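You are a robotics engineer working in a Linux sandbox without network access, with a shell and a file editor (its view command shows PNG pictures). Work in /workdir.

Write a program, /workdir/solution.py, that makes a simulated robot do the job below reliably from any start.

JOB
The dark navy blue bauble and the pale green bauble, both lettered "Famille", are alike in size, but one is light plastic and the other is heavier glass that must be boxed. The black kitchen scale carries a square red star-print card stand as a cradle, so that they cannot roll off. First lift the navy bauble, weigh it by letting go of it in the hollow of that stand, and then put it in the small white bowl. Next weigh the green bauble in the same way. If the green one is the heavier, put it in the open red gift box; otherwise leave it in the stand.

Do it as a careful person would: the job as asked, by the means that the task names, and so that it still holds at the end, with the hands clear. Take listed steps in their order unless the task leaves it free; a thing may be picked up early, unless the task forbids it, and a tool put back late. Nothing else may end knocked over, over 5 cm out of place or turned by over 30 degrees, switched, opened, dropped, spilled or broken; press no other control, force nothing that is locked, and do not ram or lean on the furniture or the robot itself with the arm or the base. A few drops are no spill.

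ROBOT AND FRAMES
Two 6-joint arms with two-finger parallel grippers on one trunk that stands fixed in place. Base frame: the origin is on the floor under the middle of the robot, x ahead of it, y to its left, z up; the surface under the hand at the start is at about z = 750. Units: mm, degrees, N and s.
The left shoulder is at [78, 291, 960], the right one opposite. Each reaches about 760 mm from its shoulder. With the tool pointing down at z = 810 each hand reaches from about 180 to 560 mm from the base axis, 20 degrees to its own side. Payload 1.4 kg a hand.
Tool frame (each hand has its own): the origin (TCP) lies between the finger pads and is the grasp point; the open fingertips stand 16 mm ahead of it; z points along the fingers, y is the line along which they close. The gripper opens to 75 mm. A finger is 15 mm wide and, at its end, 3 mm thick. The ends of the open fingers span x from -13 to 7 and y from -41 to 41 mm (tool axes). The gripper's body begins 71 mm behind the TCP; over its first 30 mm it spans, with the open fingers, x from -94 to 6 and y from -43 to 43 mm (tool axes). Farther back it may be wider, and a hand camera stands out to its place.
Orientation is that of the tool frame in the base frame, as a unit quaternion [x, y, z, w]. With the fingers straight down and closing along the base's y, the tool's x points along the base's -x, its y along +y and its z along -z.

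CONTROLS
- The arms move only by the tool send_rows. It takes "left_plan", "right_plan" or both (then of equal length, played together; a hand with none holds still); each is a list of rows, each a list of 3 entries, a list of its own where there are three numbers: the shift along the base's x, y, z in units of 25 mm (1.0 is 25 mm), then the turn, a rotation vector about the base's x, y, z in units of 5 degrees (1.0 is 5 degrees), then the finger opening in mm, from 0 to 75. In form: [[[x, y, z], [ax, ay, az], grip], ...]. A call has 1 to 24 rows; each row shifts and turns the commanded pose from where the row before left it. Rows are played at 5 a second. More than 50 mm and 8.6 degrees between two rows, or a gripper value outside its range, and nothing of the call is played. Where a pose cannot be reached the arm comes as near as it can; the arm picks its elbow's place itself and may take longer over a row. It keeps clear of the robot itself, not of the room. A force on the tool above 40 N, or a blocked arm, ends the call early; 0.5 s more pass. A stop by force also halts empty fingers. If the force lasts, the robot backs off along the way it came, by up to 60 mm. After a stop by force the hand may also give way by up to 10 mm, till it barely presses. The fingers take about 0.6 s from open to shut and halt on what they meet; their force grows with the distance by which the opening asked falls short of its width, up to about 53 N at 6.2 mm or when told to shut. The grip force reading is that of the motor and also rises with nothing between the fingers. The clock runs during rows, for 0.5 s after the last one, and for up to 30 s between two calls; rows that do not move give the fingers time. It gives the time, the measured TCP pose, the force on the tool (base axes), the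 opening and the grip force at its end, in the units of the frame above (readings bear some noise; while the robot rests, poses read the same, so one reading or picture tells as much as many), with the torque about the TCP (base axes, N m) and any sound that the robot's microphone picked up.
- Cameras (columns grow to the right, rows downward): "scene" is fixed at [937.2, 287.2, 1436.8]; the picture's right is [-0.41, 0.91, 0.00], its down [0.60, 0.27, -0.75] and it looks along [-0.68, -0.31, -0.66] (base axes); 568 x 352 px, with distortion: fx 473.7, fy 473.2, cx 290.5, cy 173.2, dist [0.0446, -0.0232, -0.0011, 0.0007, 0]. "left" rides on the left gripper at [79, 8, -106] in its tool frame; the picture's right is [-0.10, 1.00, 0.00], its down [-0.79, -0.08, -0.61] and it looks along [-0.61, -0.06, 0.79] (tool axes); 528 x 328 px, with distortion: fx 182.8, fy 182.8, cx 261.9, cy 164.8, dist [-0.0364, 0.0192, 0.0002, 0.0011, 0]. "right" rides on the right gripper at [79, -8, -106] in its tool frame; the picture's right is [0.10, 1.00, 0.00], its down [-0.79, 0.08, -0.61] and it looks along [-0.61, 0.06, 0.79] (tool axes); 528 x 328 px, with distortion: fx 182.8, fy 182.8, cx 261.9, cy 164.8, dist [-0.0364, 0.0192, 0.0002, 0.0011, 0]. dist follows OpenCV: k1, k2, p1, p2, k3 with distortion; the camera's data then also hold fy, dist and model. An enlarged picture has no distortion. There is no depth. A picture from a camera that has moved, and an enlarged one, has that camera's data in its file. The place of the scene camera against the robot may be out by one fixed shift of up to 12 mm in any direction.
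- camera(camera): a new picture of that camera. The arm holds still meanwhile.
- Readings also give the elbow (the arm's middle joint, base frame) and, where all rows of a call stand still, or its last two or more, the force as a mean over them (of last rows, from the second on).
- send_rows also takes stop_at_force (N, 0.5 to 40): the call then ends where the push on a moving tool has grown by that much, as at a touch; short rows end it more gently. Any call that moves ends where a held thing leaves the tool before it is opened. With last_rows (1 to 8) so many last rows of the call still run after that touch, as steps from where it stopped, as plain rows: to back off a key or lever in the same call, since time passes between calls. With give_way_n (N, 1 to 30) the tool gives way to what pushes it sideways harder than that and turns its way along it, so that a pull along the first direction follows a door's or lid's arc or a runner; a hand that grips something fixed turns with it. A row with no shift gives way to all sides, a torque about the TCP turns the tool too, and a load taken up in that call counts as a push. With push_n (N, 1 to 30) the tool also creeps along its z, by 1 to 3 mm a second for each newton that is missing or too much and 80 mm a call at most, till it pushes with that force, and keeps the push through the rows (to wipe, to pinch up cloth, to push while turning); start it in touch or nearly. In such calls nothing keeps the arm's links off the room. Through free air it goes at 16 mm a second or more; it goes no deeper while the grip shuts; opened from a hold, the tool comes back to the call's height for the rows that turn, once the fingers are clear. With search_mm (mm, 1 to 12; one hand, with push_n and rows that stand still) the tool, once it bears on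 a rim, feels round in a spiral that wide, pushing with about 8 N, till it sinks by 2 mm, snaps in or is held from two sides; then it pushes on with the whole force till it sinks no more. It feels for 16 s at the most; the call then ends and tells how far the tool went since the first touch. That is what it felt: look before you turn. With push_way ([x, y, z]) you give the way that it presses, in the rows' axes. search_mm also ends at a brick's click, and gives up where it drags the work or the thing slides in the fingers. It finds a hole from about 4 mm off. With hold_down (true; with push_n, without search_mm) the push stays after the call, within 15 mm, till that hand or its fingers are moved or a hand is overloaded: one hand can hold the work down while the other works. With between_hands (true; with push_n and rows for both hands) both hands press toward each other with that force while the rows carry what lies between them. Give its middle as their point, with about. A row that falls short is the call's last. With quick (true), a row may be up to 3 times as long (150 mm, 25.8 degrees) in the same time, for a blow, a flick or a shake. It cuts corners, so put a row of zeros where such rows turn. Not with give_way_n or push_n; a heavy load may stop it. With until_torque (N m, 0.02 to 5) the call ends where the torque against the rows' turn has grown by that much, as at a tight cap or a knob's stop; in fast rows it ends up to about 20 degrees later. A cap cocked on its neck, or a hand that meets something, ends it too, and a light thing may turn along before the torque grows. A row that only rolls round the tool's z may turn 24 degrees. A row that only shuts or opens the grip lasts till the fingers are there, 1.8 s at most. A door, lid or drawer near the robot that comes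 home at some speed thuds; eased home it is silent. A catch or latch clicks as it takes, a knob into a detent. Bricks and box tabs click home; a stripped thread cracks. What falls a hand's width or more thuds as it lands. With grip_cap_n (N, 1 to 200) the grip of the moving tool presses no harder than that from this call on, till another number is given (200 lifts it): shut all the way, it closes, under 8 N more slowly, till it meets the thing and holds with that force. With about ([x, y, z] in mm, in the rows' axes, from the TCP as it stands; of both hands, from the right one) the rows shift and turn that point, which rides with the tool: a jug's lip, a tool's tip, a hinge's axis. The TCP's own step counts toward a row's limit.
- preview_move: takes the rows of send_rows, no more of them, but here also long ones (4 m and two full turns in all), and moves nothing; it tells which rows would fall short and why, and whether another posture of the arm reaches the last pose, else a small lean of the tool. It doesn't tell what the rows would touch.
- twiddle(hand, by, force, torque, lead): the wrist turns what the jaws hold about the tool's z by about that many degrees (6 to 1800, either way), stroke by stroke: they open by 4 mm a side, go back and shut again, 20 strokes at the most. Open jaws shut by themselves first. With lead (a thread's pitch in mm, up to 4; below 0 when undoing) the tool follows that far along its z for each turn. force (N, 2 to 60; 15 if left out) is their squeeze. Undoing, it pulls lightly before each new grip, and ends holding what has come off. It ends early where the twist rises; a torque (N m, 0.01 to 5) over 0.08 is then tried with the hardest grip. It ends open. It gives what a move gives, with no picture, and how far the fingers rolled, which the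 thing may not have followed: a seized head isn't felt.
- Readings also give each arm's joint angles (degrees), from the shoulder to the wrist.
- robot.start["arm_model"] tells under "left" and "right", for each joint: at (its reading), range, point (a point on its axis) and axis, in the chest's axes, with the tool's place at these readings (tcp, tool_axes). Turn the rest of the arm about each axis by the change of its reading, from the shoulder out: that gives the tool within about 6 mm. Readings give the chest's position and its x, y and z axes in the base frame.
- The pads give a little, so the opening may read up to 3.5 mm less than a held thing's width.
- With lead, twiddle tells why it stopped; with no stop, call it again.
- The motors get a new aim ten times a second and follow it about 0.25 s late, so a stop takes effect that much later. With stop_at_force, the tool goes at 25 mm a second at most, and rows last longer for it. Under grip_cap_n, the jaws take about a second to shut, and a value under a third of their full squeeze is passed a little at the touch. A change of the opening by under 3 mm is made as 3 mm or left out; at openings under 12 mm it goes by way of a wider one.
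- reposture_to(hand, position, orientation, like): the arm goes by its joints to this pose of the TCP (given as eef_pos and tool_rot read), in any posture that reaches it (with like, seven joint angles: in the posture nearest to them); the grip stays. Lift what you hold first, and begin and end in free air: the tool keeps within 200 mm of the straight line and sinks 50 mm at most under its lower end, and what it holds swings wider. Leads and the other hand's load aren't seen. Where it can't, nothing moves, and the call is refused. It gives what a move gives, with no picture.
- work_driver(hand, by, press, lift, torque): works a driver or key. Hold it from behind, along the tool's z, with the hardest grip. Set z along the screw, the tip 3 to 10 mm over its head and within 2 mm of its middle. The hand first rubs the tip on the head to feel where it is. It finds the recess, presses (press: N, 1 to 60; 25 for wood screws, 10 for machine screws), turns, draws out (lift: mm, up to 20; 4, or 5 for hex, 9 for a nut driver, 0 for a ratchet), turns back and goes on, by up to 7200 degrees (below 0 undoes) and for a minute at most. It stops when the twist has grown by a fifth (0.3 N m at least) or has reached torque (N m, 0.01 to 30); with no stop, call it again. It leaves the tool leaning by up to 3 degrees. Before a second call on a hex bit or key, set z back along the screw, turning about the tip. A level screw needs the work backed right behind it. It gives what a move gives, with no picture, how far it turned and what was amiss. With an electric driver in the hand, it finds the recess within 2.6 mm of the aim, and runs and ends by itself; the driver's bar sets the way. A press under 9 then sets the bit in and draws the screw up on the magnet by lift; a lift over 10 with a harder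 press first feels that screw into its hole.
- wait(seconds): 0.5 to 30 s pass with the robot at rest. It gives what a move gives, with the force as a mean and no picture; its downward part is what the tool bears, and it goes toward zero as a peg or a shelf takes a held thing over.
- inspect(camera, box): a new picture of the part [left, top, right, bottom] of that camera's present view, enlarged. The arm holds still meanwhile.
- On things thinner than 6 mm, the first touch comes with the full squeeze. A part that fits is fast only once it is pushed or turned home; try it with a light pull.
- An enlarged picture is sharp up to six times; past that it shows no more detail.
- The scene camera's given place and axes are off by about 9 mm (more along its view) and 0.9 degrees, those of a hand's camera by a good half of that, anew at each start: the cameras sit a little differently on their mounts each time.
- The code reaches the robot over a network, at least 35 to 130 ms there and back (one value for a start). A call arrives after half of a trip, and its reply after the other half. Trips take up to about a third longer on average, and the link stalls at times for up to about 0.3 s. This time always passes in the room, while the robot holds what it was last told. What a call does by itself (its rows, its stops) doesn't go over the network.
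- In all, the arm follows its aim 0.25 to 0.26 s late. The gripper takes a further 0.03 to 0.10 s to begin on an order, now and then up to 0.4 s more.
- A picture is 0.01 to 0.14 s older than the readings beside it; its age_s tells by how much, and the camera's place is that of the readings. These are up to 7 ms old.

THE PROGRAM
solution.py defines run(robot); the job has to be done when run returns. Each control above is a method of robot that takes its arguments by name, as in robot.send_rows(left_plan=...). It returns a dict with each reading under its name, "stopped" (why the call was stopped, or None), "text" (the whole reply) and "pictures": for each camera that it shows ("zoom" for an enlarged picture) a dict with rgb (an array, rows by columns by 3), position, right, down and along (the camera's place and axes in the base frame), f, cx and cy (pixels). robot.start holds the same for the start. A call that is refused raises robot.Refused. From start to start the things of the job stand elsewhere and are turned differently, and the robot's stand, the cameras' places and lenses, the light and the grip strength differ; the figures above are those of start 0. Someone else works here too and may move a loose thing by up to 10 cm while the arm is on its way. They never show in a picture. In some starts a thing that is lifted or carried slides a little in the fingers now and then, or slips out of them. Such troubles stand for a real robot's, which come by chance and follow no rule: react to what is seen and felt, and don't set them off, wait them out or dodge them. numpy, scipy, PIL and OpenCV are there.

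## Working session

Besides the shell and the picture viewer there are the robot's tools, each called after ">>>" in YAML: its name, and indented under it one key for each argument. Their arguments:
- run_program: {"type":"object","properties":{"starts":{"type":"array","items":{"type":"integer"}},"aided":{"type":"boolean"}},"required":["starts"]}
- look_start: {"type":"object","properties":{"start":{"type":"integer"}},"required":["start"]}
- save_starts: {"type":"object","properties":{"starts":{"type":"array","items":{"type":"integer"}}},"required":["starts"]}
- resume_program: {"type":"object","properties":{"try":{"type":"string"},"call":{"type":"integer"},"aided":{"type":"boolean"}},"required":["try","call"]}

Start 0 reads:
time_s: 0.0
left_eef_pos: [289.0, 166.2, 998.5]
left_tool_rot: [0.0, 1.0, -0.002, -0.001]
left_force: [0.6, 0.1, -0.4]
left_torque: [0.0, 0.01, -0.04]
left_finger_gap: 75.1
left_finger_force: 0.1
left_joint angles: [26.0, 7.0, 0.0, 92.9, 80.0, 89.8, 26.0]
left_elbow: [107.0, 277.0, 1222.0]
right_eef_pos: [309.8, -120.9, 952.2]
right_tool_rot: [-0.001, 1.0, 0.003, -0.002]
right_force: [-0.2, -0.4, -0.8]
right_torque: [0.01, -0.02, -0.01]
right_finger_gap: 75.1
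right_finger_force: 0.0
right_joint angles: [31.2, 16.0, 0.0, 92.6, 71.4, 89.6, 31.1]
right_elbow: [138.9, -251.8, 1214.0]
chest position: [0.1, -0.1, 959.9]
chest axes: [[1.0, -0.0002, 0.0], [0.0002, 1.0, 0.0], [0.0, 0.0, 1.0]]
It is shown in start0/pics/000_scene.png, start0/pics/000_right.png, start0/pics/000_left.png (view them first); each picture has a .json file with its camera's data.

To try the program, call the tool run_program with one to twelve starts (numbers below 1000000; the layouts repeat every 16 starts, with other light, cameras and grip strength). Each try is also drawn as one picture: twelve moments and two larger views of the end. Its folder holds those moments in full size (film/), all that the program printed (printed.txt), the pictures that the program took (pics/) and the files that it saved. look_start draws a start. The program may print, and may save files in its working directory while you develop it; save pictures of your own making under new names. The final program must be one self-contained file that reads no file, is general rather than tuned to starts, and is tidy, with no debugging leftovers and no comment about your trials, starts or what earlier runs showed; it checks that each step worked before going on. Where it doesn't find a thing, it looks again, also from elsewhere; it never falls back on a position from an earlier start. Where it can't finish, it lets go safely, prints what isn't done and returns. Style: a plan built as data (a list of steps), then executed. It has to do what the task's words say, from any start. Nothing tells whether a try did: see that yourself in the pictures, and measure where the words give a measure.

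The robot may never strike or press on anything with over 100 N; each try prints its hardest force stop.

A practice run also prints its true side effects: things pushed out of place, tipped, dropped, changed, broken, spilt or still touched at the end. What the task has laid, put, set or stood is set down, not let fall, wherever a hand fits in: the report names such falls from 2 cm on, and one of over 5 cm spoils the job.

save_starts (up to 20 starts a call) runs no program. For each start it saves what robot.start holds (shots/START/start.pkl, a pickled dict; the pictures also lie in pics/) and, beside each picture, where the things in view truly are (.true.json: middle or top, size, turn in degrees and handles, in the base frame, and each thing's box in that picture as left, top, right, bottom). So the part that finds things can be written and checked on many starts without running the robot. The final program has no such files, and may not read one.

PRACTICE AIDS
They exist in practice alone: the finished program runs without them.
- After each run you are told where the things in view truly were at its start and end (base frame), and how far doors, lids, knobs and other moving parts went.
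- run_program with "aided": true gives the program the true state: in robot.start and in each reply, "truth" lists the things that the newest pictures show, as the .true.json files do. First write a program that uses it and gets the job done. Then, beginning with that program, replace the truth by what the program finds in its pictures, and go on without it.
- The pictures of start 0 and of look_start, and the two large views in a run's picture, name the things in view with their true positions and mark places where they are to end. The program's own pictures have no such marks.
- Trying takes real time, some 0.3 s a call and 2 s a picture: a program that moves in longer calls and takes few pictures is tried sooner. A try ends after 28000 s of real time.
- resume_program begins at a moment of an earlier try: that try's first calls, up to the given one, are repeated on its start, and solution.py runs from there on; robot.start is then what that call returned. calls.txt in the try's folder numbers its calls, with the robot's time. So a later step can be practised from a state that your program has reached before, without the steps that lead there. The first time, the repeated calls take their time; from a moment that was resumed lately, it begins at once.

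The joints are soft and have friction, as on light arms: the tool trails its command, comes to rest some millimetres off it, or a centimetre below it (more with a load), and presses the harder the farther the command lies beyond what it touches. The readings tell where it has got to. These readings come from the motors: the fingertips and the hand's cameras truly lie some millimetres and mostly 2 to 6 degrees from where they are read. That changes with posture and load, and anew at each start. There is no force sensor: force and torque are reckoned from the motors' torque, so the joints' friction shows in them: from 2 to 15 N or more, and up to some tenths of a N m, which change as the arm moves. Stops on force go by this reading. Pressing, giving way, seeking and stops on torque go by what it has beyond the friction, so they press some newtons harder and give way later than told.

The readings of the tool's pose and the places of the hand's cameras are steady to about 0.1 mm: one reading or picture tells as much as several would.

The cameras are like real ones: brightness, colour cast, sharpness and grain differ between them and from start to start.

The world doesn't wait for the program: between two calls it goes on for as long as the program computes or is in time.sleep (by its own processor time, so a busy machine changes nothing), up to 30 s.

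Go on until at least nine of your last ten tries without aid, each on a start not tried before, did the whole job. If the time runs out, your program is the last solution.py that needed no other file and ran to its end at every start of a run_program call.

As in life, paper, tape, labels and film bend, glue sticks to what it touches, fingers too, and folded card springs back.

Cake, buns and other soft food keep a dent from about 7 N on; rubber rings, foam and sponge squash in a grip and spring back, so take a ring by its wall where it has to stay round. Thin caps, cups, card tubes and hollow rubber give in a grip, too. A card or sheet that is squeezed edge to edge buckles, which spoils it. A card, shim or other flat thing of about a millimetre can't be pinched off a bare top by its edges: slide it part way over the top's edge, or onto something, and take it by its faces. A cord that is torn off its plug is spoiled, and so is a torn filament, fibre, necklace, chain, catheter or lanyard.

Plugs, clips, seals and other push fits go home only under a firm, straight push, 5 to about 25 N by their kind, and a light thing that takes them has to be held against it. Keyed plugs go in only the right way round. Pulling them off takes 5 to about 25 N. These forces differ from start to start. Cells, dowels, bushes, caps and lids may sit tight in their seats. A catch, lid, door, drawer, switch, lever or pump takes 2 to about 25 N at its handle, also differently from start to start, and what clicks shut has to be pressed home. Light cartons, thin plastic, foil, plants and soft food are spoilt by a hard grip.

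```bash
cd /workdir; ls -laR . | head -60; cat start0/pics/*.json; nproc; free -g; python3 -V
```

```text
.:
total 16
drwxr-xr-x  4 agent agent 4096 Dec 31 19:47 .
drwxr-xr-x 22 root  root  4096 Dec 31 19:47 ..
drwxr-xr-x  2 agent agent 4096 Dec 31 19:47 pics
drwxr-xr-x  3 agent agent 4096 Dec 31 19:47 start0

./pics:
total 8
drwxr-xr-x 2 agent agent 4096 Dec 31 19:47 .
drwxr-xr-x 4 agent agent 4096 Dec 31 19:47 ..

./start0:
total 12
drwxr-xr-x 3 agent agent 4096 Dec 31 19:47 .
drwxr-xr-x 4 agent agent 4096 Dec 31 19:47 ..
drwxr-xr-x 2 agent agent 4096 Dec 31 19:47 pics

./start0/pics:
total 880
drwxr-xr-x 2 agent agent   4096 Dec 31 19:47 .
drwxr-xr-x 3 agent agent   4096 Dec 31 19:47 ..
-rw-r--r-- 1 agent agent    274 Jan  1  1970 000_left.json
-rw-r--r-- 1 agent agent 279674 Jan  1  1970 000_left.png
-rw-r--r-- 1 agent agent    271 Jan  1  1970 000_right.json
-rw-r--r-- 1 agent agent 288344 Jan  1  1970 000_right.png
-rw-r--r-- 1 agent agent    275 Jan  1  1970 000_scene.json
-rw-r--r-- 1 agent agent 305240 Jan  1  1970 000_scene.png
{"position": [210.0, 174.4, 1103.7], "right": [0.0983, 0.9951, -0.0036], "down": [0.788, -0.0755, 0.611], "along": [0.6078, -0.0629, -0.7916], "f": 182.8, "cx": 261.9, "cy": 164.8, "fy": 182.8, "dist": [-0.0364, 0.0192, 0.0002, 0.0011, 0], "model": "radial", "age_s": 0.048}{"position": [230.3, -128.2, 1059.4], "right": [-0.0995, 0.995, 0.006], "down": [0.7885, 0.0751, 0.6104], "along": [0.607, 0.0655, -0.792], "f": 182.8, "cx": 261.9, "cy": 164.8, "fy": 182.8, "dist": [-0.0364, 0.0192, 0.0002, 0.0011, 0], "model": "radial", "age_s": 0.029}{"position": [937.2, 287.2, 1436.8], "right": [-0.4117, 0.9113, 0.0], "down": [0.6016, 0.2717, -0.7512], "along": [-0.6846, -0.3092, -0.6601], "f": 473.7, "cx": 290.5, "cy": 173.2, "fy": 473.2, "dist":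 [0.0446, -0.0232, -0.0011, 0.0007, 0], "model": "radial", "age_s": 0.025}2
               total        used        free      shared  buff/cache   available
Mem:               3           0           3           0           0           3
Swap:              0           0           0
Python 3.13.15
```

View /workdir/start0/pics/000_scene.png

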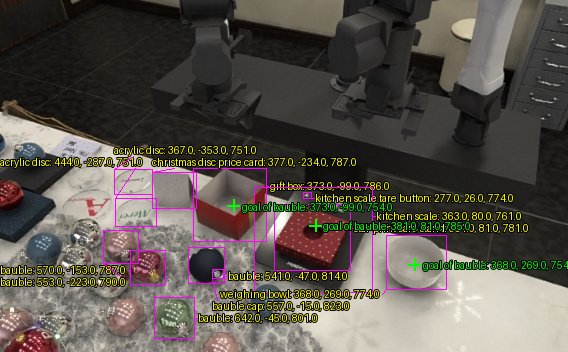

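View /workdir/start0/pics/000_right.png

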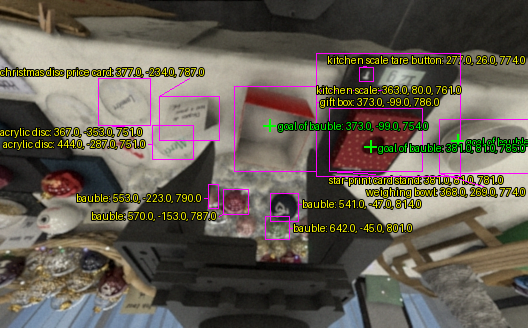

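View /workdir/start0/pics/000_left.png

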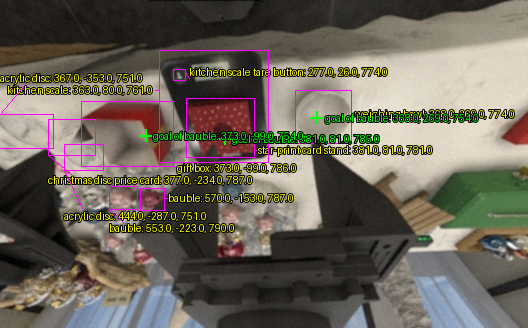

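>>> save_starts:
  starts: [0,1,2,3,4,5,6,7,8,9,10,11,12,13,14,15,16,17,18,19]

```text
shots/0: start.pkl, pics/000_scene.true.json, pics/000_right.true.json, pics/000_left.true.json
shots/1: start.pkl, pics/000_scene.true.json, pics/000_right.true.json, pics/000_left.true.json
shots/2: start.pkl, pics/000_scene.true.json, pics/000_right.true.json, pics/000_left.true.json
shots/3: start.pkl, pics/000_scene.true.json, pics/000_right.true.json, pics/000_left.true.json
shots/4: start.pkl, pics/000_scene.true.json, pics/000_right.true.json, pics/000_left.true.json
shots/5: start.pkl, pics/000_scene.true.json, pics/000_right.true.json, pics/000_left.true.json
shots/6: start.pkl, pics/000_scene.true.json, pics/000_right.true.json, pics/000_left.true.json
shots/7: start.pkl, pics/000_scene.true.json, pics/000_right.true.json, pics/000_left.true.json
shots/8: start.pkl, pics/000_scene.true.json, pics/000_right.true.json, pics/000_left.true.json
shots/9: start.pkl, pics/000_scene.true.json, pics/000_right.true.json, pics/000_left.true.json
shots/10: start.pkl, pics/000_scene.true.json, pics/000_right.true.json, pics/000_left.true.json
shots/11: start.pkl, pics/000_scene.true.json, pics/000_right.true.json, pics/000_left.true.json
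shots/12: start.pkl, pics/000_scene.true.json, pics/000_right.true.json, pics/000_left.true.json
shots/13: start.pkl, pics/000_scene.true.json, pics/000_right.true.json, pics/000_left.true.json
shots/14: start.pkl, pics/000_scene.true.json, pics/000_right.true.json, pics/000_left.true.json
shots/15: start.pkl, pics/000_scene.true.json, pics/000_right.true.json, pics/000_left.true.json
shots/16: start.pkl, pics/000_scene.true.json, pics/000_right.true.json, pics/000_left.true.json
shots/17: start.pkl, pics/000_scene.true.json, pics/000_right.true.json, pics/000_left.true.json
shots/18: start.pkl, pics/000_scene.true.json, pics/000_right.true.json, pics/000_left.true.json
shots/19: start.pkl, pics/000_scene.true.json, pics/000_right.true.json, pics/000_left.true.json
```

```bash
cd /workdir; ls shots/0 shots/0/pics; cat shots/0/pics/000_scene.true.json; echo; python3 -c "
import pickle,pprint
d=pickle.load(open('shots/0/start.pkl','rb'))
for k,v in d.items():
    if k=='pictures':
        for c,p in v.items():
            print(c,{a:(b if a!='rgb' else b.shape) for a,b in p.items()})
    else:
        print(k); pprint.pprint(v,width=200)
"; pip list 2>/dev/null
```

```text
shots/0:
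pics
start.pkl

shots/0/pics:
000_left.json
000_left.png
000_left.true.json
000_right.json
000_right.png
000_right.true.json
000_scene.json
000_scene.png
000_scene.true.json
{"time_s": 0.0, "things": [{"name": "bauble", "centre": [541.0, -47.0, 814.0], "size": [60.0, 60.0, 65.0], "yaw": -27.0, "tilt": 75, "foot_top_z": [776.0, 851.0], "box": [188, 247, 224, 283]}, {"name": "red star-print card stand", "top": [381.0, 81.0, 785.0], "size": [60.0, 60.0], "yaw": -93.0}, {"name": "bead bowl", "top": [368.0, 269.0, 754.0], "size": [45.0, 45.0], "yaw": 99.0}, {"name": "bauble", "centre": [642.0, -45.0, 801.0], "size": [60.0, 60.0, 65.0], "yaw": -32.0, "tilt": 75, "foot_top_z": [764.0, 838.0], "box": [154, 297, 194, 338]}, {"name": "gift box", "top": [373.0, -99.0, 754.0], "size": [94.0, 94.0], "yaw": -7.0}, {"name": "gift box", "centre": [373.0, -99.0, 786.0], "size": [101.0, 101.0, 72.0], "yaw": -7.0, "tilt": 0, "foot_top_z": [750.0, 822.0], "box": [193, 168, 266, 241]}, {"name": "christmas disc price card", "centre": [377.0, -234.0, 787.0], "size": [74.0, 51.0, 74.0], "yaw": -72.0, "tilt": 0, "foot_top_z": [750.0, 824.0], "box": [152, 172, 196, 208]}, {"name": "kitchen scale tare button", "centre": [277.0, 26.0, 774.0], "handles": [[277.0, 26.0, 775.0]], "moves": "slides", "axis": [0.0, -0.04, -1.0], "now": -0.0, "shut_open": [0.0, 2.0], "box": [303, 192, 311, 198]}, {"name": "star-print card stand", "centre": [381.0, 81.0, 781.0], "size": [109.0, 109.0, 21.0], "yaw": -90.0, "tilt": 2, "foot_top_z": [768.0, 794.0], "box": [274, 204, 350, 270]}, {"name": "kitchen scale", "centre": [363.0, 80.0, 761.0], "size": [170.0, 220.0, 18.0], "yaw": -90.0, "tilt": 2, "foot_top_z": [749.0, 774.0], "box": [254, 187, 372, 292]}, {"name": "weighing bowl", "centre": [368.0, 269.0, 774.0], "size":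 [100.0, 98.0, 49.0], "yaw": 99.0, "tilt": 0, "foot_top_z": [750.0, 799.0], "box": [386, 235, 446, 289]}, {"name": "acrylic disc", "centre": [444.0, -287.0, 751.0], "size": [80.0, 80.0, 2.0], "yaw": -52.0, "tilt": 0, "foot_top_z": [750.0, 752.0], "box": [115, 198, 156, 226]}, {"name": "bauble cap", "centre": [557.0, -15.0, 823.0], "size": [12.0, 11.0, 19.0], "yaw": -27.0, "tilt": 75, "foot_top_z": [815.0, 831.0], "box": [212, 269, 223, 278]}, {"name": "bauble", "centre": [570.0, -153.0, 787.0], "size": [58.0, 58.0, 63.0], "yaw": -32.0, "tilt": 78, "foot_top_z": [751.0, 822.0], "box": [130, 250, 165, 284]}, {"name": "bauble", "centre": [553.0, -223.0, 790.0], "size": [60.0, 60.0, 65.0], "yaw": -33.0, "tilt": 79, "foot_top_z": [754.0, 825.0], "box": [103, 230, 138, 263]}, {"name": "acrylic disc", "centre": [367.0, -353.0, 751.0], "size": [80.0, 80.0, 2.0], "yaw": -60.0, "tilt": 0, "foot_top_z": [750.0, 752.0], "box": [114, 169, 152, 194]}]}
stopped
None
text
('time_s: 0.0\n'
 'left_eef_pos: [289.0, 166.2, 998.5]\n'
 'left_tool_rot: [0.0, 1.0, -0.002, -0.001]\n'
 'left_force: [0.6, 0.1, -0.4]\n'
 'left_torque: [0.0, 0.01, -0.04]\n'
 'left_finger_gap: 75.1\n'
 'left_finger_force: 0.1\n'
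 'left_joint angles: [26.0, 7.0, 0.0, 92.9, 80.0, 89.8, 26.0]\n'
 'left_elbow: [107.0, 277.0, 1222.0]\n'
 'right_eef_pos: [309.8, -120.9, 952.2]\n'
 'right_tool_rot: [-0.001, 1.0, 0.003, -0.002]\n'
 'right_force: [-0.2, -0.4, -0.8]\n'
 'right_torque: [0.01, -0.02, -0.01]\n'
 'right_finger_gap: 75.1\n'
 'right_finger_force: 0.0\n'
 'right_joint angles: [31.2, 16.0, 0.0, 92.6, 71.4, 89.6, 31.1]\n'
 'right_elbow: [138.9, -251.8, 1214.0]\n'
 'chest position: [0.1, -0.1, 959.9]\n'
 'chest axes: [[1.0, -0.0002, 0.0], [0.0002, 1.0, 0.0], [0.0, 0.0, 1.0]]')
time_s
0.0
left_eef_pos
[289.0, 166.2, 998.5]
left_tool_rot
[0.0, 1.0, -0.002, -0.001]
left_force
[0.6, 0.1, -0.4]
left_torque
[0.0, 0.01, -0.04]
left_finger_gap
75.1
left_finger_force
0.1
left_joint angles
[26.0, 7.0, 0.0, 92.9, 80.0, 89.8, 26.0]
left_elbow
[107.0, 277.0, 1222.0]
right_eef_pos
[309.8, -120.9, 952.2]
right_tool_rot
[-0.001, 1.0, 0.003, -0.002]
right_force
[-0.2, -0.4, -0.8]
right_torque
[0.01, -0.02, -0.01]
right_finger_gap
75.1
right_finger_force
0.0
right_joint angles
[31.2, 16.0, 0.0, 92.6, 71.4, 89.6, 31.1]
right_elbow
[138.9, -251.8, 1214.0]
chest position
[0.1, -0.1, 959.9]
chest axes
[[1.0, -0.0002, 0.0], [0.0002, 1.0, 0.0], [0.0, 0.0, 1.0]]
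scene {'position': array([ 937.2,  287.2, 1436.8]), 'right': array([-0.4117,  0.9113,  0.    ]), 'down': array([ 0.6016,  0.2717, -0.7512]), 'along': array([-0.6846, -0.3092, -0.6601]), 'f': 473.7, 'cx': 290.5, 'cy': 173.2, 'fy': 473.2, 'dist': array([ 0.0446, -0.0232, -0.0011,  0.0007,  0.    ]), 'model': 'radial', 'age_s': 0.025, 'rgb': (352, 568, 3)}
right {'position': array([ 230.3, -128.2, 1059.4]), 'right': array([-0.0995,  0.995 ,  0.006 ]), 'down': array([0.7885, 0.0751, 0.6104]), 'along': array([ 0.607 ,  0.0655, -0.792 ]), 'f': 182.8, 'cx': 261.9, 'cy': 164.8, 'fy': 182.8, 'dist': array([-0.0364,  0.0192,  0.0002,  0.0011,  0.    ]), 'model': 'radial', 'age_s': 0.029, 'rgb': (328, 528, 3)}
left {'position': array([ 210. ,  174.4, 1103.7]), 'right': array([ 0.0983,  0.9951, -0.0036]), 'down': array([ 0.788 , -0.0755,  0.611 ]), 'along': array([ 0.6078, -0.0629, -0.7916]), 'f': 182.8, 'cx': 261.9, 'cy': 164.8, 'fy': 182.8, 'dist': array([-0.0364,  0.0192,  0.0002,  0.0011,  0.    ]), 'model': 'radial', 'age_s': 0.048, 'rgb': (328, 528, 3)}
arm_model
{'left': {'at': [25.97, 7.04, 0.0, 92.94, 80.04, 89.76, 25.97],
          'axis': [[0.0, 0.0, -1.0], [0.4379, 0.899, 0.0], [0.0, 0.0, 0.0], [0.4379, 0.899, 0.0], [0.4379, 0.899, 0.0], [0.899, -0.4379, -0.0002], [0.0021, 0.0037, 1.0]],
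          'point': [[60.0, 300.0, -40.9], [78.0, 291.2, 0.0], [78.0, 291.2, 0.0], [107.0, 277.1, 262.0], [333.3, 166.8, 278.6], [368.8, 149.6, 204.6], [333.2, 166.7, 169.3]],
          'range': [[-148.0, 173.0], [-88.0, 118.0], [0.0, 0.0], [2.0, 175.0], [-88.0, 88.0], [2.0, 178.0], [-118.0, 118.0]],
          'slides': [False, False, False, False, False, False, False],
          'tcp': [289.0, 166.3, 38.4],
          'tool_axes': [[-1.0, 0.0, 0.0021], [0.0, 1.0, -0.0037], [-0.0021, -0.0037, -1.0]]},
 'right': {'at': [31.23, 16.02, 0.0, 92.61, 71.38, 89.63, 31.08],
           'axis': [[0.0, 0.0, 1.0], [-0.5184, 0.8551, 0.0], [0.0, 0.0, 0.0], [-0.5184, 0.8551, 0.0], [-0.5184, 0.8551, 0.0], [-0.8551, -0.5184, 0.0001], [-0.0034, 0.0054, -1.0]],
           'point': [[60.0, -300.0, -40.9], [77.1, -289.6, 0.0], [77.1, -289.6, 0.0], [139.4, -251.8, 253.8], [354.3, -121.5, 232.4], [388.1, -101.1, 158.4], [354.2, -121.4, 123.1]],
           'range': [[-148.0, 173.0], [-88.0, 118.0], [0.0, 0.0], [2.0, 175.0], [-88.0, 88.0], [2.0, 178.0], [-118.0, 118.0]],
           'slides': [False, False, False, False, False, False, False],
           'tcp': [309.7, -120.8, -7.8],
           'tool_axes': [[-1.0, -0.0025, 0.0034], [-0.0025, 1.0, 0.0054], [-0.0034, 0.0054, -1.0]]}}
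```

```bash
cd /workdir; mkdir -p dev; cat > dev/mont.py <<'E'
import sys,pickle,numpy as np,cv2
from PIL import Image
cam=sys.argv[1]; ids=[int(a) for a in sys.argv[3:]]
ims=[]
for i in ids:
    d=pickle.load(open(f'shots/{i}/start.pkl','rb'))
    im=d['pictures'][cam]['rgb'].copy()
    im=cv2.resize(im,(760,470),interpolation=cv2.INTER_CUBIC)
    cv2.putText(im,str(i),(5,25),0,0.9,(255,255,0),2)
    ims.append(im)
while len(ims)%2: ims.append(np.zeros_like(ims[0]))
Image.fromarray(np.vstack([np.hstack(ims[i:i+2]) for i in range(0,len(ims),2)])).save(sys.argv[2])
E
python3 dev/mont.py scene dev/m1.png 0 1 2 3 4 5; python3 dev/mont.py scene dev/m2.png 6 7 8 9 10 11;python3 dev/mont.py scene dev/m3.png 12 13 14 15 16 17
python3 -c "
import json
for i in range(20):
    print('---',i)
    seen=set()
    for c in ['scene','right','left']:
      for t in json.load(open(f'shots/{i}/pics/000_{c}.true.json'))['things']:
        k=(t['name'],tuple(t.get('centre',t.get('top'))))
        if k in seen: continue
        seen.add(k)
        if 'centre' in t and t['name'] not in ('acrylic disc','kitchen scale tare button'): print('  ',t['name'],t['centre'],t.get('size'),t.get('yaw'),t.get('tilt'))
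"; python3 -c "import scipy,cv2,numpy;print(scipy.__version__,cv2.__version__,numpy.__version__)"; python3 -c "import sklearn"; python3 -c "import torch"; python3 -c "import matplotlib"; which gcc g++
```

```text
--- 0
   bauble [541.0, -47.0, 814.0] [60.0, 60.0, 65.0] -27.0 75
   bauble [642.0, -45.0, 801.0] [60.0, 60.0, 65.0] -32.0 75
   gift box [373.0, -99.0, 786.0] [101.0, 101.0, 72.0] -7.0 0
   christmas disc price card [377.0, -234.0, 787.0] [74.0, 51.0, 74.0] -72.0 0
   star-print card stand [381.0, 81.0, 781.0] [109.0, 109.0, 21.0] -90.0 2
   kitchen scale [363.0, 80.0, 761.0] [170.0, 220.0, 18.0] -90.0 2
   weighing bowl [368.0, 269.0, 774.0] [100.0, 98.0, 49.0] 99.0 0
   bauble cap [557.0, -15.0, 823.0] [12.0, 11.0, 19.0] -27.0 75
   bauble [570.0, -153.0, 787.0] [58.0, 58.0, 63.0] -32.0 78
   bauble [553.0, -223.0, 790.0] [60.0, 60.0, 65.0] -33.0 79
--- 1
   bauble [491.0, -47.0, 814.0] [60.0, 60.0, 65.0] -27.0 75
   bauble [592.0, -45.0, 801.0] [60.0, 60.0, 65.0] -32.0 75
   bauble cap [393.0, -579.0, 830.0] [16.0, 16.0, 19.0] -56.0 26
   bauble [379.0, -572.0, 797.0] [60.0, 60.0, 65.0] -56.0 26
   star-print card stand [331.0, 81.0, 781.0] [109.0, 109.0, 21.0] -90.0 2
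   bauble cap [499.0, -531.0, 831.0] [16.0, 16.0, 19.0] -60.0 27
   speckled card stand [389.0, -560.0, 761.0] [109.0, 109.0, 21.0] -89.0 0
   eighteen euro price card [285.0, -548.0, 753.0] [101.0, 75.0, 6.0] -86.0 0
   weighing bowl [299.0, 285.0, 774.0] [100.0, 98.0, 49.0] -68.0 0
   kitchen scale [313.0, 80.0, 761.0] [170.0, 220.0, 18.0] -90.0 2
   bauble [491.0, -515.0, 797.0] [61.0, 61.0, 66.0] -60.0 27
   bauble cap [392.0, -695.0, 831.0] [16.0, 16.0, 19.0] -64.0 22
--- 2
   bauble [491.0, -46.0, 814.0] [60.0, 60.0, 65.0] -27.0 75
   bauble [592.0, -45.0, 801.0] [60.0, 60.0, 65.0] -32.0 75
   star-print card stand [331.0, 81.0, 781.0] [109.0, 109.0, 21.0] -90.0 2
   bauble cap [393.0, -579.0, 830.0] [16.0, 16.0, 19.0] -56.0 26
   wooden peg [213.0, -413.0, 746.0] [32.0, 34.0, 15.0] -90.0 0
   bauble [379.0, -572.0, 797.0] [60.0, 60.0, 65.0] -56.0 26
   kitchen scale [313.0, 80.0, 761.0] [170.0, 220.0, 18.0] -90.0 2
   eighteen euro price card [285.0, -548.0, 753.0] [101.0, 75.0, 6.0] -86.0 0
   weighing bowl [304.0, 298.0, 774.0] [100.0, 98.0, 49.0] 104.0 0
   speckled card stand [389.0, -560.0, 761.0] [109.0, 109.0, 21.0] -89.0 0
--- 3
   bauble [441.0, -47.0, 814.0] [60.0, 60.0, 65.0] -27.0 75
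   bauble [542.0, -45.0, 801.0] [60.0, 60.0, 65.0] -32.0 75
   gift box [245.0, -85.0, 786.0] [101.0, 101.0, 72.0] -67.0 0
   bauble cap [464.0, 101.0, 795.0] [16.0, 16.0, 19.0] -25.0 75
   weighing bowl [310.0, 233.0, 774.0] [100.0, 98.0, 49.0] 5.0 0
   christmas disc price card [277.0, -234.0, 787.0] [74.0, 51.0, 74.0] -72.0 0
   star-print card stand [281.0, 81.0, 781.0] [109.0, 109.0, 21.0] -90.0 2
   bauble [449.0, 70.0, 786.0] [57.0, 57.0, 62.0] -25.0 75
   bauble cap [457.0, -15.0, 823.0] [12.0, 11.0, 19.0] -27.0 75
   kitchen scale [263.0, 80.0, 761.0] [170.0, 220.0, 18.0] -90.0 2
   bauble [470.0, -153.0, 787.0] [58.0, 58.0, 63.0] -32.0 78
   bauble cap [473.0, -193.0, 797.0] [16.0, 16.0, 19.0] -33.0 79
   bauble cap [488.0, -123.0, 794.0] [16.0, 16.0, 19.0] -32.0 78
--- 4
   bauble [541.0, -47.0, 814.0] [60.0, 60.0, 65.0] -27.0 75
   bauble [642.0, -45.0, 801.0] [60.0, 60.0, 65.0] -32.0 75
   bauble [429.0, -572.0, 797.0] [60.0, 60.0, 65.0] -56.0 26
   star-print card stand [381.0, 81.0, 781.0] [109.0, 109.0, 21.0] -90.0 2
   kitchen scale [363.0, 80.0, 761.0] [170.0, 220.0, 18.0] -90.0 2
   eighteen euro price card [335.0, -548.0, 753.0] [101.0, 75.0, 6.0] -86.0 0
   speckled card stand [439.0, -560.0, 761.0] [109.0, 109.0, 21.0] -89.0 0
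   wooden peg [263.0, -413.0, 746.0] [32.0, 34.0, 15.0] -90.0 0
   bauble cap [549.0, -531.0, 831.0] [16.0, 16.0, 19.0] -60.0 27
   weighing bowl [348.0, 286.0, 774.0] [100.0, 98.0, 49.0] 122.0 0
--- 5
   bauble [491.0, -47.0, 814.0] [60.0, 60.0, 65.0] -27.0 75
   bauble [592.0, -45.0, 801.0] [60.0, 60.0, 65.0] -32.0 75
   star-print card stand [331.0, 81.0, 781.0] [109.0, 109.0, 21.0] -90.0 2
   kitchen scale [313.0, 80.0, 761.0] [170.0, 220.0, 18.0] -90.0 2
   weighing bowl [337.0, 268.0, 774.0] [100.0, 98.0, 49.0] -38.0 0
   bauble cap [393.0, -579.0, 830.0] [16.0, 16.0, 19.0] -56.0 26
   bauble [379.0, -572.0, 797.0] [60.0, 60.0, 65.0] -56.0 26
   wooden peg [213.0, -413.0, 746.0] [32.0, 34.0, 15.0] -90.0 0
   bauble [499.0, 70.0, 786.0] [57.0, 57.0, 62.0] -25.0 75
   bauble cap [514.0, 101.0, 795.0] [16.0, 16.0, 19.0] -25.0 75
   eighteen euro price card [285.0, -548.0, 753.0] [101.0, 75.0, 6.0] -86.0 0
--- 6
   bauble [491.0, -47.0, 814.0] [60.0, 60.0, 65.0] -27.0 75
   bauble [592.0, -45.0, 801.0] [60.0, 60.0, 65.0] -32.0 75
   gift box [308.0, -106.0, 786.0] [101.0, 101.0, 72.0] 171.0 0
   christmas disc price card [327.0, -234.0, 787.0] [74.0, 51.0, 74.0] -72.0 0
   star-print card stand [331.0, 81.0, 781.0] [109.0, 109.0, 21.0] -90.0 2
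   kitchen scale [313.0, 80.0, 761.0] [170.0, 220.0, 18.0] -90.0 2
   weighing bowl [321.0, 270.0, 774.0] [100.0, 98.0, 49.0] 87.0 0
   bauble cap [507.0, -15.0, 823.0] [12.0, 11.0, 19.0] -27.0 75
   bauble [520.0, -153.0, 787.0] [58.0, 58.0, 63.0] -32.0 78
   bauble cap [523.0, -193.0, 797.0] [16.0, 16.0, 19.0] -33.0 79
   bauble [503.0, -223.0, 790.0] [60.0, 60.0, 65.0] -33.0 79
   bauble cap [538.0, -123.0, 794.0] [16.0, 16.0, 19.0] -32.0 78
--- 7
   bauble [491.0, -96.0, 814.0] [60.0, 60.0, 65.0] -27.0 75
   bauble [592.0, -95.0, 801.0] [60.0, 60.0, 65.0] -32.0 75
   gift box [312.0, -161.0, 786.0] [101.0, 101.0, 72.0] 88.0 0
   christmas disc price card [327.0, -284.0, 787.0] [74.0, 51.0, 74.0] -72.0 0
   star-print card stand [331.0, 31.0, 781.0] [109.0, 109.0, 21.0] -90.0 2
   weighing bowl [306.0, 210.0, 774.0] [100.0, 98.0, 49.0] 101.0 0
   kitchen scale [313.0, 30.0, 761.0] [170.0, 220.0, 18.0] -90.0 2
   bauble [503.0, -273.0, 790.0] [60.0, 60.0, 65.0] -33.0 79
   bauble [520.0, -203.0, 787.0] [58.0, 58.0, 63.0] -32.0 78
   bauble cap [523.0, -243.0, 797.0] [16.0, 16.0, 19.0] -33.0 79
   bauble cap [507.0, -65.0, 823.0] [12.0, 11.0, 19.0] -27.0 75
   bauble cap [538.0, -173.0, 794.0] [16.0, 16.0, 19.0] -32.0 78
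--- 8
   bauble [441.0, -46.0, 814.0] [60.0, 60.0, 65.0] -27.0 75
   bauble [542.0, -45.0, 801.0] [60.0, 60.0, 65.0] -32.0 75
   gift box [248.0, -101.0, 786.0] [101.0, 101.0, 72.0] 79.0 0
   bauble cap [464.0, 101.0, 795.0] [16.0, 16.0, 19.0] -25.0 75
   star-print card stand [281.0, 81.0, 781.0] [109.0, 109.0, 21.0] -90.0 2
   bauble cap [457.0, -15.0, 823.0] [12.0, 11.0, 19.0] -27.0 75
   christmas disc price card [277.0, -234.0, 787.0] [74.0, 51.0, 74.0] -72.0 0
   bauble [449.0, 70.0, 786.0] [57.0, 57.0, 62.0] -25.0 75
   weighing bowl [273.0, 263.0, 774.0] [100.0, 98.0, 49.0] -29.0 0
   kitchen scale [263.0, 80.0, 761.0] [170.0, 220.0, 18.0] -90.0 2
   bauble [470.0, -153.0, 787.0] [58.0, 58.0, 63.0] -32.0 78
   bauble cap [488.0, -123.0, 794.0] [16.0, 16.0, 19.0] -32.0 78
   bauble cap [473.0, -193.0, 797.0] [16.0, 16.0, 19.0] -33.0 79
--- 9
   bauble [491.0, -46.0, 814.0] [60.0, 60.0, 65.0] -27.0 75
   bauble [592.0, -45.0, 801.0] [60.0, 60.0, 65.0] -32.0 75
   weighing bowl [327.0, 247.0, 774.0] [100.0, 98.0, 49.0] 152.0 0
   star-print card stand [331.0, 81.0, 781.0] [109.0, 109.0, 21.0] -90.0 2
   kitchen scale [313.0, 80.0, 761.0] [170.0, 220.0, 18.0] -90.0 2
   bauble cap [393.0, -579.0, 830.0] [16.0, 16.0, 19.0] -56.0 26
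   bauble cap [514.0, 101.0, 795.0] [16.0, 16.0, 19.0] -25.0 75
   bauble [379.0, -572.0, 797.0] [60.0, 60.0, 65.0] -56.0 26
   wooden peg [213.0, -413.0, 746.0] [32.0, 34.0, 15.0] -90.0 0
   bauble [499.0, 70.0, 786.0] [57.0, 57.0, 62.0] -25.0 75
   eighteen euro price card [285.0, -548.0, 753.0] [101.0, 75.0, 6.0] -86.0 0
--- 10
   bauble [491.0, -46.0, 814.0] [60.0, 60.0, 65.0] -27.0 75
   bauble [592.0, -45.0, 801.0] [60.0, 60.0, 65.0] -32.0 75
   star-print card stand [331.0, 81.0, 781.0] [109.0, 109.0, 21.0] -90.0 2
   weighing bowl [365.0, 238.0, 774.0] [100.0, 98.0, 49.0] -8.0 0
   kitchen scale [313.0, 80.0, 761.0] [170.0, 220.0, 18.0] -90.0 2
   bauble cap [514.0, 101.0, 795.0] [16.0, 16.0, 19.0] -25.0 75
   bauble [499.0, 70.0, 786.0] [57.0, 57.0, 62.0] -25.0 75
   bauble cap [393.0, -579.0, 830.0] [16.0, 16.0, 19.0] -56.0 26
   bauble [379.0, -572.0, 797.0] [60.0, 60.0, 65.0] -56.0 26
   wooden peg [213.0, -413.0, 746.0] [32.0, 34.0, 15.0] -90.0 0
   eighteen euro price card [285.0, -548.0, 753.0] [101.0, 75.0, 6.0] -86.0 0
   bauble cap [507.0, -15.0, 823.0] [12.0, 11.0, 19.0] -27.0 75
--- 11
   bauble [491.0, -47.0, 814.0] [60.0, 60.0, 65.0] -27.0 75
   bauble [592.0, -45.0, 801.0] [60.0, 60.0, 65.0] -32.0 75
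   gift box [344.0, -99.0, 786.0] [101.0, 101.0, 72.0] -74.0 0
   christmas disc price card [327.0, -234.0, 787.0] [74.0, 51.0, 74.0] -72.0 0
   star-print card stand [331.0, 81.0, 781.0] [109.0, 109.0, 21.0] -90.0 2
   kitchen scale [313.0, 80.0, 761.0] [170.0, 220.0, 18.0] -90.0 2
   weighing bowl [322.0, 248.0, 774.0] [100.0, 98.0, 49.0] 44.0 0
   bauble cap [507.0, -15.0, 823.0] [12.0, 11.0, 19.0] -27.0 75
   bauble [520.0, -153.0, 787.0] [58.0, 58.0, 63.0] -32.0 78
   bauble [503.0, -223.0, 790.0] [60.0, 60.0, 65.0] -33.0 79
   bauble cap [523.0, -193.0, 797.0] [16.0, 16.0, 19.0] -33.0 79
--- 12
   bauble [541.0, -47.0, 814.0] [60.0, 60.0, 65.0] -27.0 75
   bauble [642.0, -45.0, 801.0] [60.0, 60.0, 65.0] -32.0 75
   christmas disc price card [377.0, -234.0, 787.0] [74.0, 51.0, 74.0] -72.0 0
   gift box [362.0, -91.0, 786.0] [101.0, 101.0, 72.0] -36.0 0
   star-print card stand [381.0, 81.0, 781.0] [109.0, 109.0, 21.0] -90.0 2
   kitchen scale [363.0, 80.0, 761.0] [170.0, 220.0, 18.0] -90.0 2
   bauble [553.0, -223.0, 790.0] [60.0, 60.0, 65.0] -33.0 79
   weighing bowl [385.0, 264.0, 774.0] [100.0, 98.0, 49.0] -5.0 0
   bauble cap [573.0, -193.0, 797.0] [16.0, 16.0, 19.0] -33.0 79
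   bauble [570.0, -153.0, 787.0] [58.0, 58.0, 63.0] -32.0 78
   bauble cap [557.0, -15.0, 823.0] [12.0, 11.0, 19.0] -27.0 75
--- 13
   bauble [491.0, 4.0, 814.0] [60.0, 60.0, 65.0] -27.0 75
   bauble [592.0, 5.0, 801.0] [60.0, 60.0, 65.0] -32.0 75
   bauble cap [393.0, -529.0, 830.0] [16.0, 16.0, 19.0] -56.0 26
   bauble [379.0, -522.0, 797.0] [60.0, 60.0, 65.0] -56.0 26
   bauble cap [499.0, -481.0, 831.0] [16.0, 16.0, 19.0] -60.0 27
   speckled card stand [389.0, -510.0, 761.0] [109.0, 109.0, 21.0] -89.0 0
   bauble [491.0, -465.0, 797.0] [61.0, 61.0, 66.0] -60.0 27
   eighteen euro price card [285.0, -498.0, 753.0] [101.0, 75.0, 6.0] -86.0 0
   bauble cap [392.0, -645.0, 831.0] [16.0, 16.0, 19.0] -64.0 22
   bauble cap [495.0, -612.0, 831.0] [16.0, 16.0, 19.0] -66.0 19
   speckled card stand [502.0, -451.0, 761.0] [109.0, 109.0, 21.0] -88.0 0
   bauble [380.0, -638.0, 797.0] [59.0, 59.0, 64.0] -64.0 22
--- 14
   bauble [541.0, 3.0, 814.0] [60.0, 60.0, 65.0] -27.0 75
   bauble [642.0, 5.0, 801.0] [60.0, 60.0, 65.0] -32.0 75
   bauble cap [443.0, -529.0, 830.0] [16.0, 16.0, 19.0] -56.0 26
   bauble [429.0, -522.0, 797.0] [60.0, 60.0, 65.0] -56.0 26
   star-print card stand [381.0, 131.0, 781.0] [109.0, 109.0, 21.0] -90.0 2
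   kitchen scale [363.0, 130.0, 761.0] [170.0, 220.0, 18.0] -90.0 2
   eighteen euro price card [335.0, -498.0, 753.0] [101.0, 75.0, 6.0] -86.0 0
   speckled card stand [439.0, -510.0, 761.0] [109.0, 109.0, 21.0] -89.0 0
   weighing bowl [344.0, 315.0, 774.0] [100.0, 98.0, 49.0] -136.0 0
   bauble cap [549.0, -481.0, 831.0] [16.0, 16.0, 19.0] -60.0 27
   bauble cap [442.0, -645.0, 831.0] [16.0, 16.0, 19.0] -64.0 22
--- 15
   bauble [541.0, -47.0, 814.0] [60.0, 60.0, 65.0] -27.0 75
   bauble [642.0, -45.0, 801.0] [60.0, 60.0, 65.0] -32.0 75
   bauble cap [443.0, -579.0, 830.0] [16.0, 16.0, 19.0] -56.0 26
   bauble [429.0, -572.0, 797.0] [60.0, 60.0, 65.0] -56.0 26
   eighteen euro price card [335.0, -548.0, 753.0] [101.0, 75.0, 6.0] -86.0 0
   speckled card stand [439.0, -560.0, 761.0] [109.0, 109.0, 21.0] -89.0 0
   wooden peg [263.0, -413.0, 746.0] [32.0, 34.0, 15.0] -90.0 0
   bauble cap [549.0, -531.0, 831.0] [16.0, 16.0, 19.0] -60.0 27
   star-print card stand [381.0, 81.0, 781.0] [109.0, 109.0, 21.0] -90.0 2
   bauble cap [442.0, -695.0, 831.0] [16.0, 16.0, 19.0] -64.0 22
   bauble [541.0, -515.0, 797.0] [61.0, 61.0, 66.0] -60.0 27
--- 16
   bauble [541.0, -47.0, 814.0] [60.0, 60.0, 65.0] -27.0 75
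   bauble [642.0, -45.0, 801.0] [60.0, 60.0, 65.0] -32.0 75
   bauble cap [443.0, -579.0, 830.0] [16.0, 16.0, 19.0] -56.0 26
   bauble [429.0, -572.0, 797.0] [60.0, 60.0, 65.0] -56.0 26
   eighteen euro price card [335.0, -548.0, 753.0] [101.0, 75.0, 6.0] -86.0 0
   speckled card stand [439.0, -560.0, 761.0] [109.0, 109.0, 21.0] -89.0 0
   star-print card stand [381.0, 81.0, 781.0] [109.0, 109.0, 21.0] -90.0 2
   wooden peg [263.0, -413.0, 746.0] [32.0, 34.0, 15.0] -90.0 0
   bauble cap [549.0, -531.0, 831.0] [16.0, 16.0, 19.0] -60.0 27
   bauble cap [442.0, -695.0, 831.0] [16.0, 16.0, 19.0] -64.0 22
   kitchen scale [363.0, 80.0, 761.0] [170.0, 220.0, 18.0] -90.0 2
--- 17
   bauble [491.0, -47.0, 814.0] [60.0, 60.0, 65.0] -27.0 75
   bauble [592.0, -45.0, 801.0] [60.0, 60.0, 65.0] -32.0 75
   gift box [340.0, -109.0, 786.0] [101.0, 101.0, 72.0] 86.0 0
   christmas disc price card [327.0, -234.0, 787.0] [74.0, 51.0, 74.0] -72.0 0
   star-print card stand [331.0, 81.0, 781.0] [109.0, 109.0, 21.0] -90.0 2
   kitchen scale [313.0, 80.0, 761.0] [170.0, 220.0, 18.0] -90.0 2
   bauble cap [507.0, -15.0, 823.0] [12.0, 11.0, 19.0] -27.0 75
   weighing bowl [299.0, 285.0, 774.0] [100.0, 98.0, 49.0] -68.0 0
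   bauble [520.0, -153.0, 787.0] [58.0, 58.0, 63.0] -32.0 78
   bauble cap [538.0, -123.0, 794.0] [16.0, 16.0, 19.0] -32.0 78
   bauble cap [523.0, -193.0, 797.0] [16.0, 16.0, 19.0] -33.0 79
   bauble [503.0, -223.0, 790.0] [60.0, 60.0, 65.0] -33.0 79
--- 18
   bauble [491.0, -46.0, 814.0] [60.0, 60.0, 65.0] -27.0 75
   bauble [592.0, -45.0, 801.0] [60.0, 60.0, 65.0] -32.0 75
   bauble cap [393.0, -579.0, 830.0] [16.0, 16.0, 19.0] -56.0 26
   bauble [379.0, -572.0, 797.0] [60.0, 60.0, 65.0] -56.0 26
   wooden peg [213.0, -413.0, 746.0] [32.0, 34.0, 15.0] -90.0 0
   eighteen euro price card [285.0, -548.0, 753.0] [101.0, 75.0, 6.0] -86.0 0
   star-print card stand [331.0, 81.0, 781.0] [109.0, 109.0, 21.0] -90.0 2
   weighing bowl [304.0, 298.0, 774.0] [100.0, 98.0, 49.0] 104.0 0
   kitchen scale [313.0, 80.0, 761.0] [170.0, 220.0, 18.0] -90.0 2
   speckled card stand [389.0, -560.0, 761.0] [109.0, 109.0, 21.0] -89.0 0
--- 19
   bauble [441.0, -46.0, 814.0] [60.0, 60.0, 65.0] -27.0 75
   bauble [542.0, -45.0, 801.0] [60.0, 60.0, 65.0] -32.0 75
   weighing bowl [310.0, 233.0, 774.0] [100.0, 98.0, 49.0] 5.0 0
   bauble cap [464.0, 101.0, 795.0] [16.0, 16.0, 19.0] -25.0 75
   star-print card stand [281.0, 81.0, 781.0] [109.0, 109.0, 21.0] -90.0 2
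   gift box [245.0, -85.0, 786.0] [101.0, 101.0, 72.0] -67.0 0
   bauble [449.0, 70.0, 786.0] [57.0, 57.0, 62.0] -25.0 75
   bauble cap [457.0, -15.0, 823.0] [12.0, 11.0, 19.0] -27.0 75
   kitchen scale [263.0, 80.0, 761.0] [170.0, 220.0, 18.0] -90.0 2
   christmas disc price card [277.0, -234.0, 787.0] [74.0, 51.0, 74.0] -72.0 0
   bauble [470.0, -153.0, 787.0] [58.0, 58.0, 63.0] -32.0 78
   bauble cap [488.0, -123.0, 794.0] [16.0, 16.0, 19.0] -32.0 78
   bauble cap [473.0, -193.0, 797.0] [16.0, 16.0, 19.0] -33.0 79
1.16.1 4.12.0 2.3.5Traceback (most recent call last):
  File "<string>", line 1, in <module>
    import sklearn
ModuleNotFoundError: No module named 'sklearn'
Traceback (most recent call last):
  File "<string>", line 1, in <module>
    import torch
ModuleNotFoundError: No module named 'torch'
Traceback (most recent call last):
  File "<string>", line 1, in <module>
    import matplotlib
ModuleNotFoundError: No module named 'matplotlib'
which: no gcc in (/usr/local/sbin:/usr/local/bin:/usr/sbin:/usr/bin:/sbin:/bin)
which: no g++ in (/usr/local/sbin:/usr/local/bin:/usr/sbin:/usr/bin:/sbin:/bin)
```

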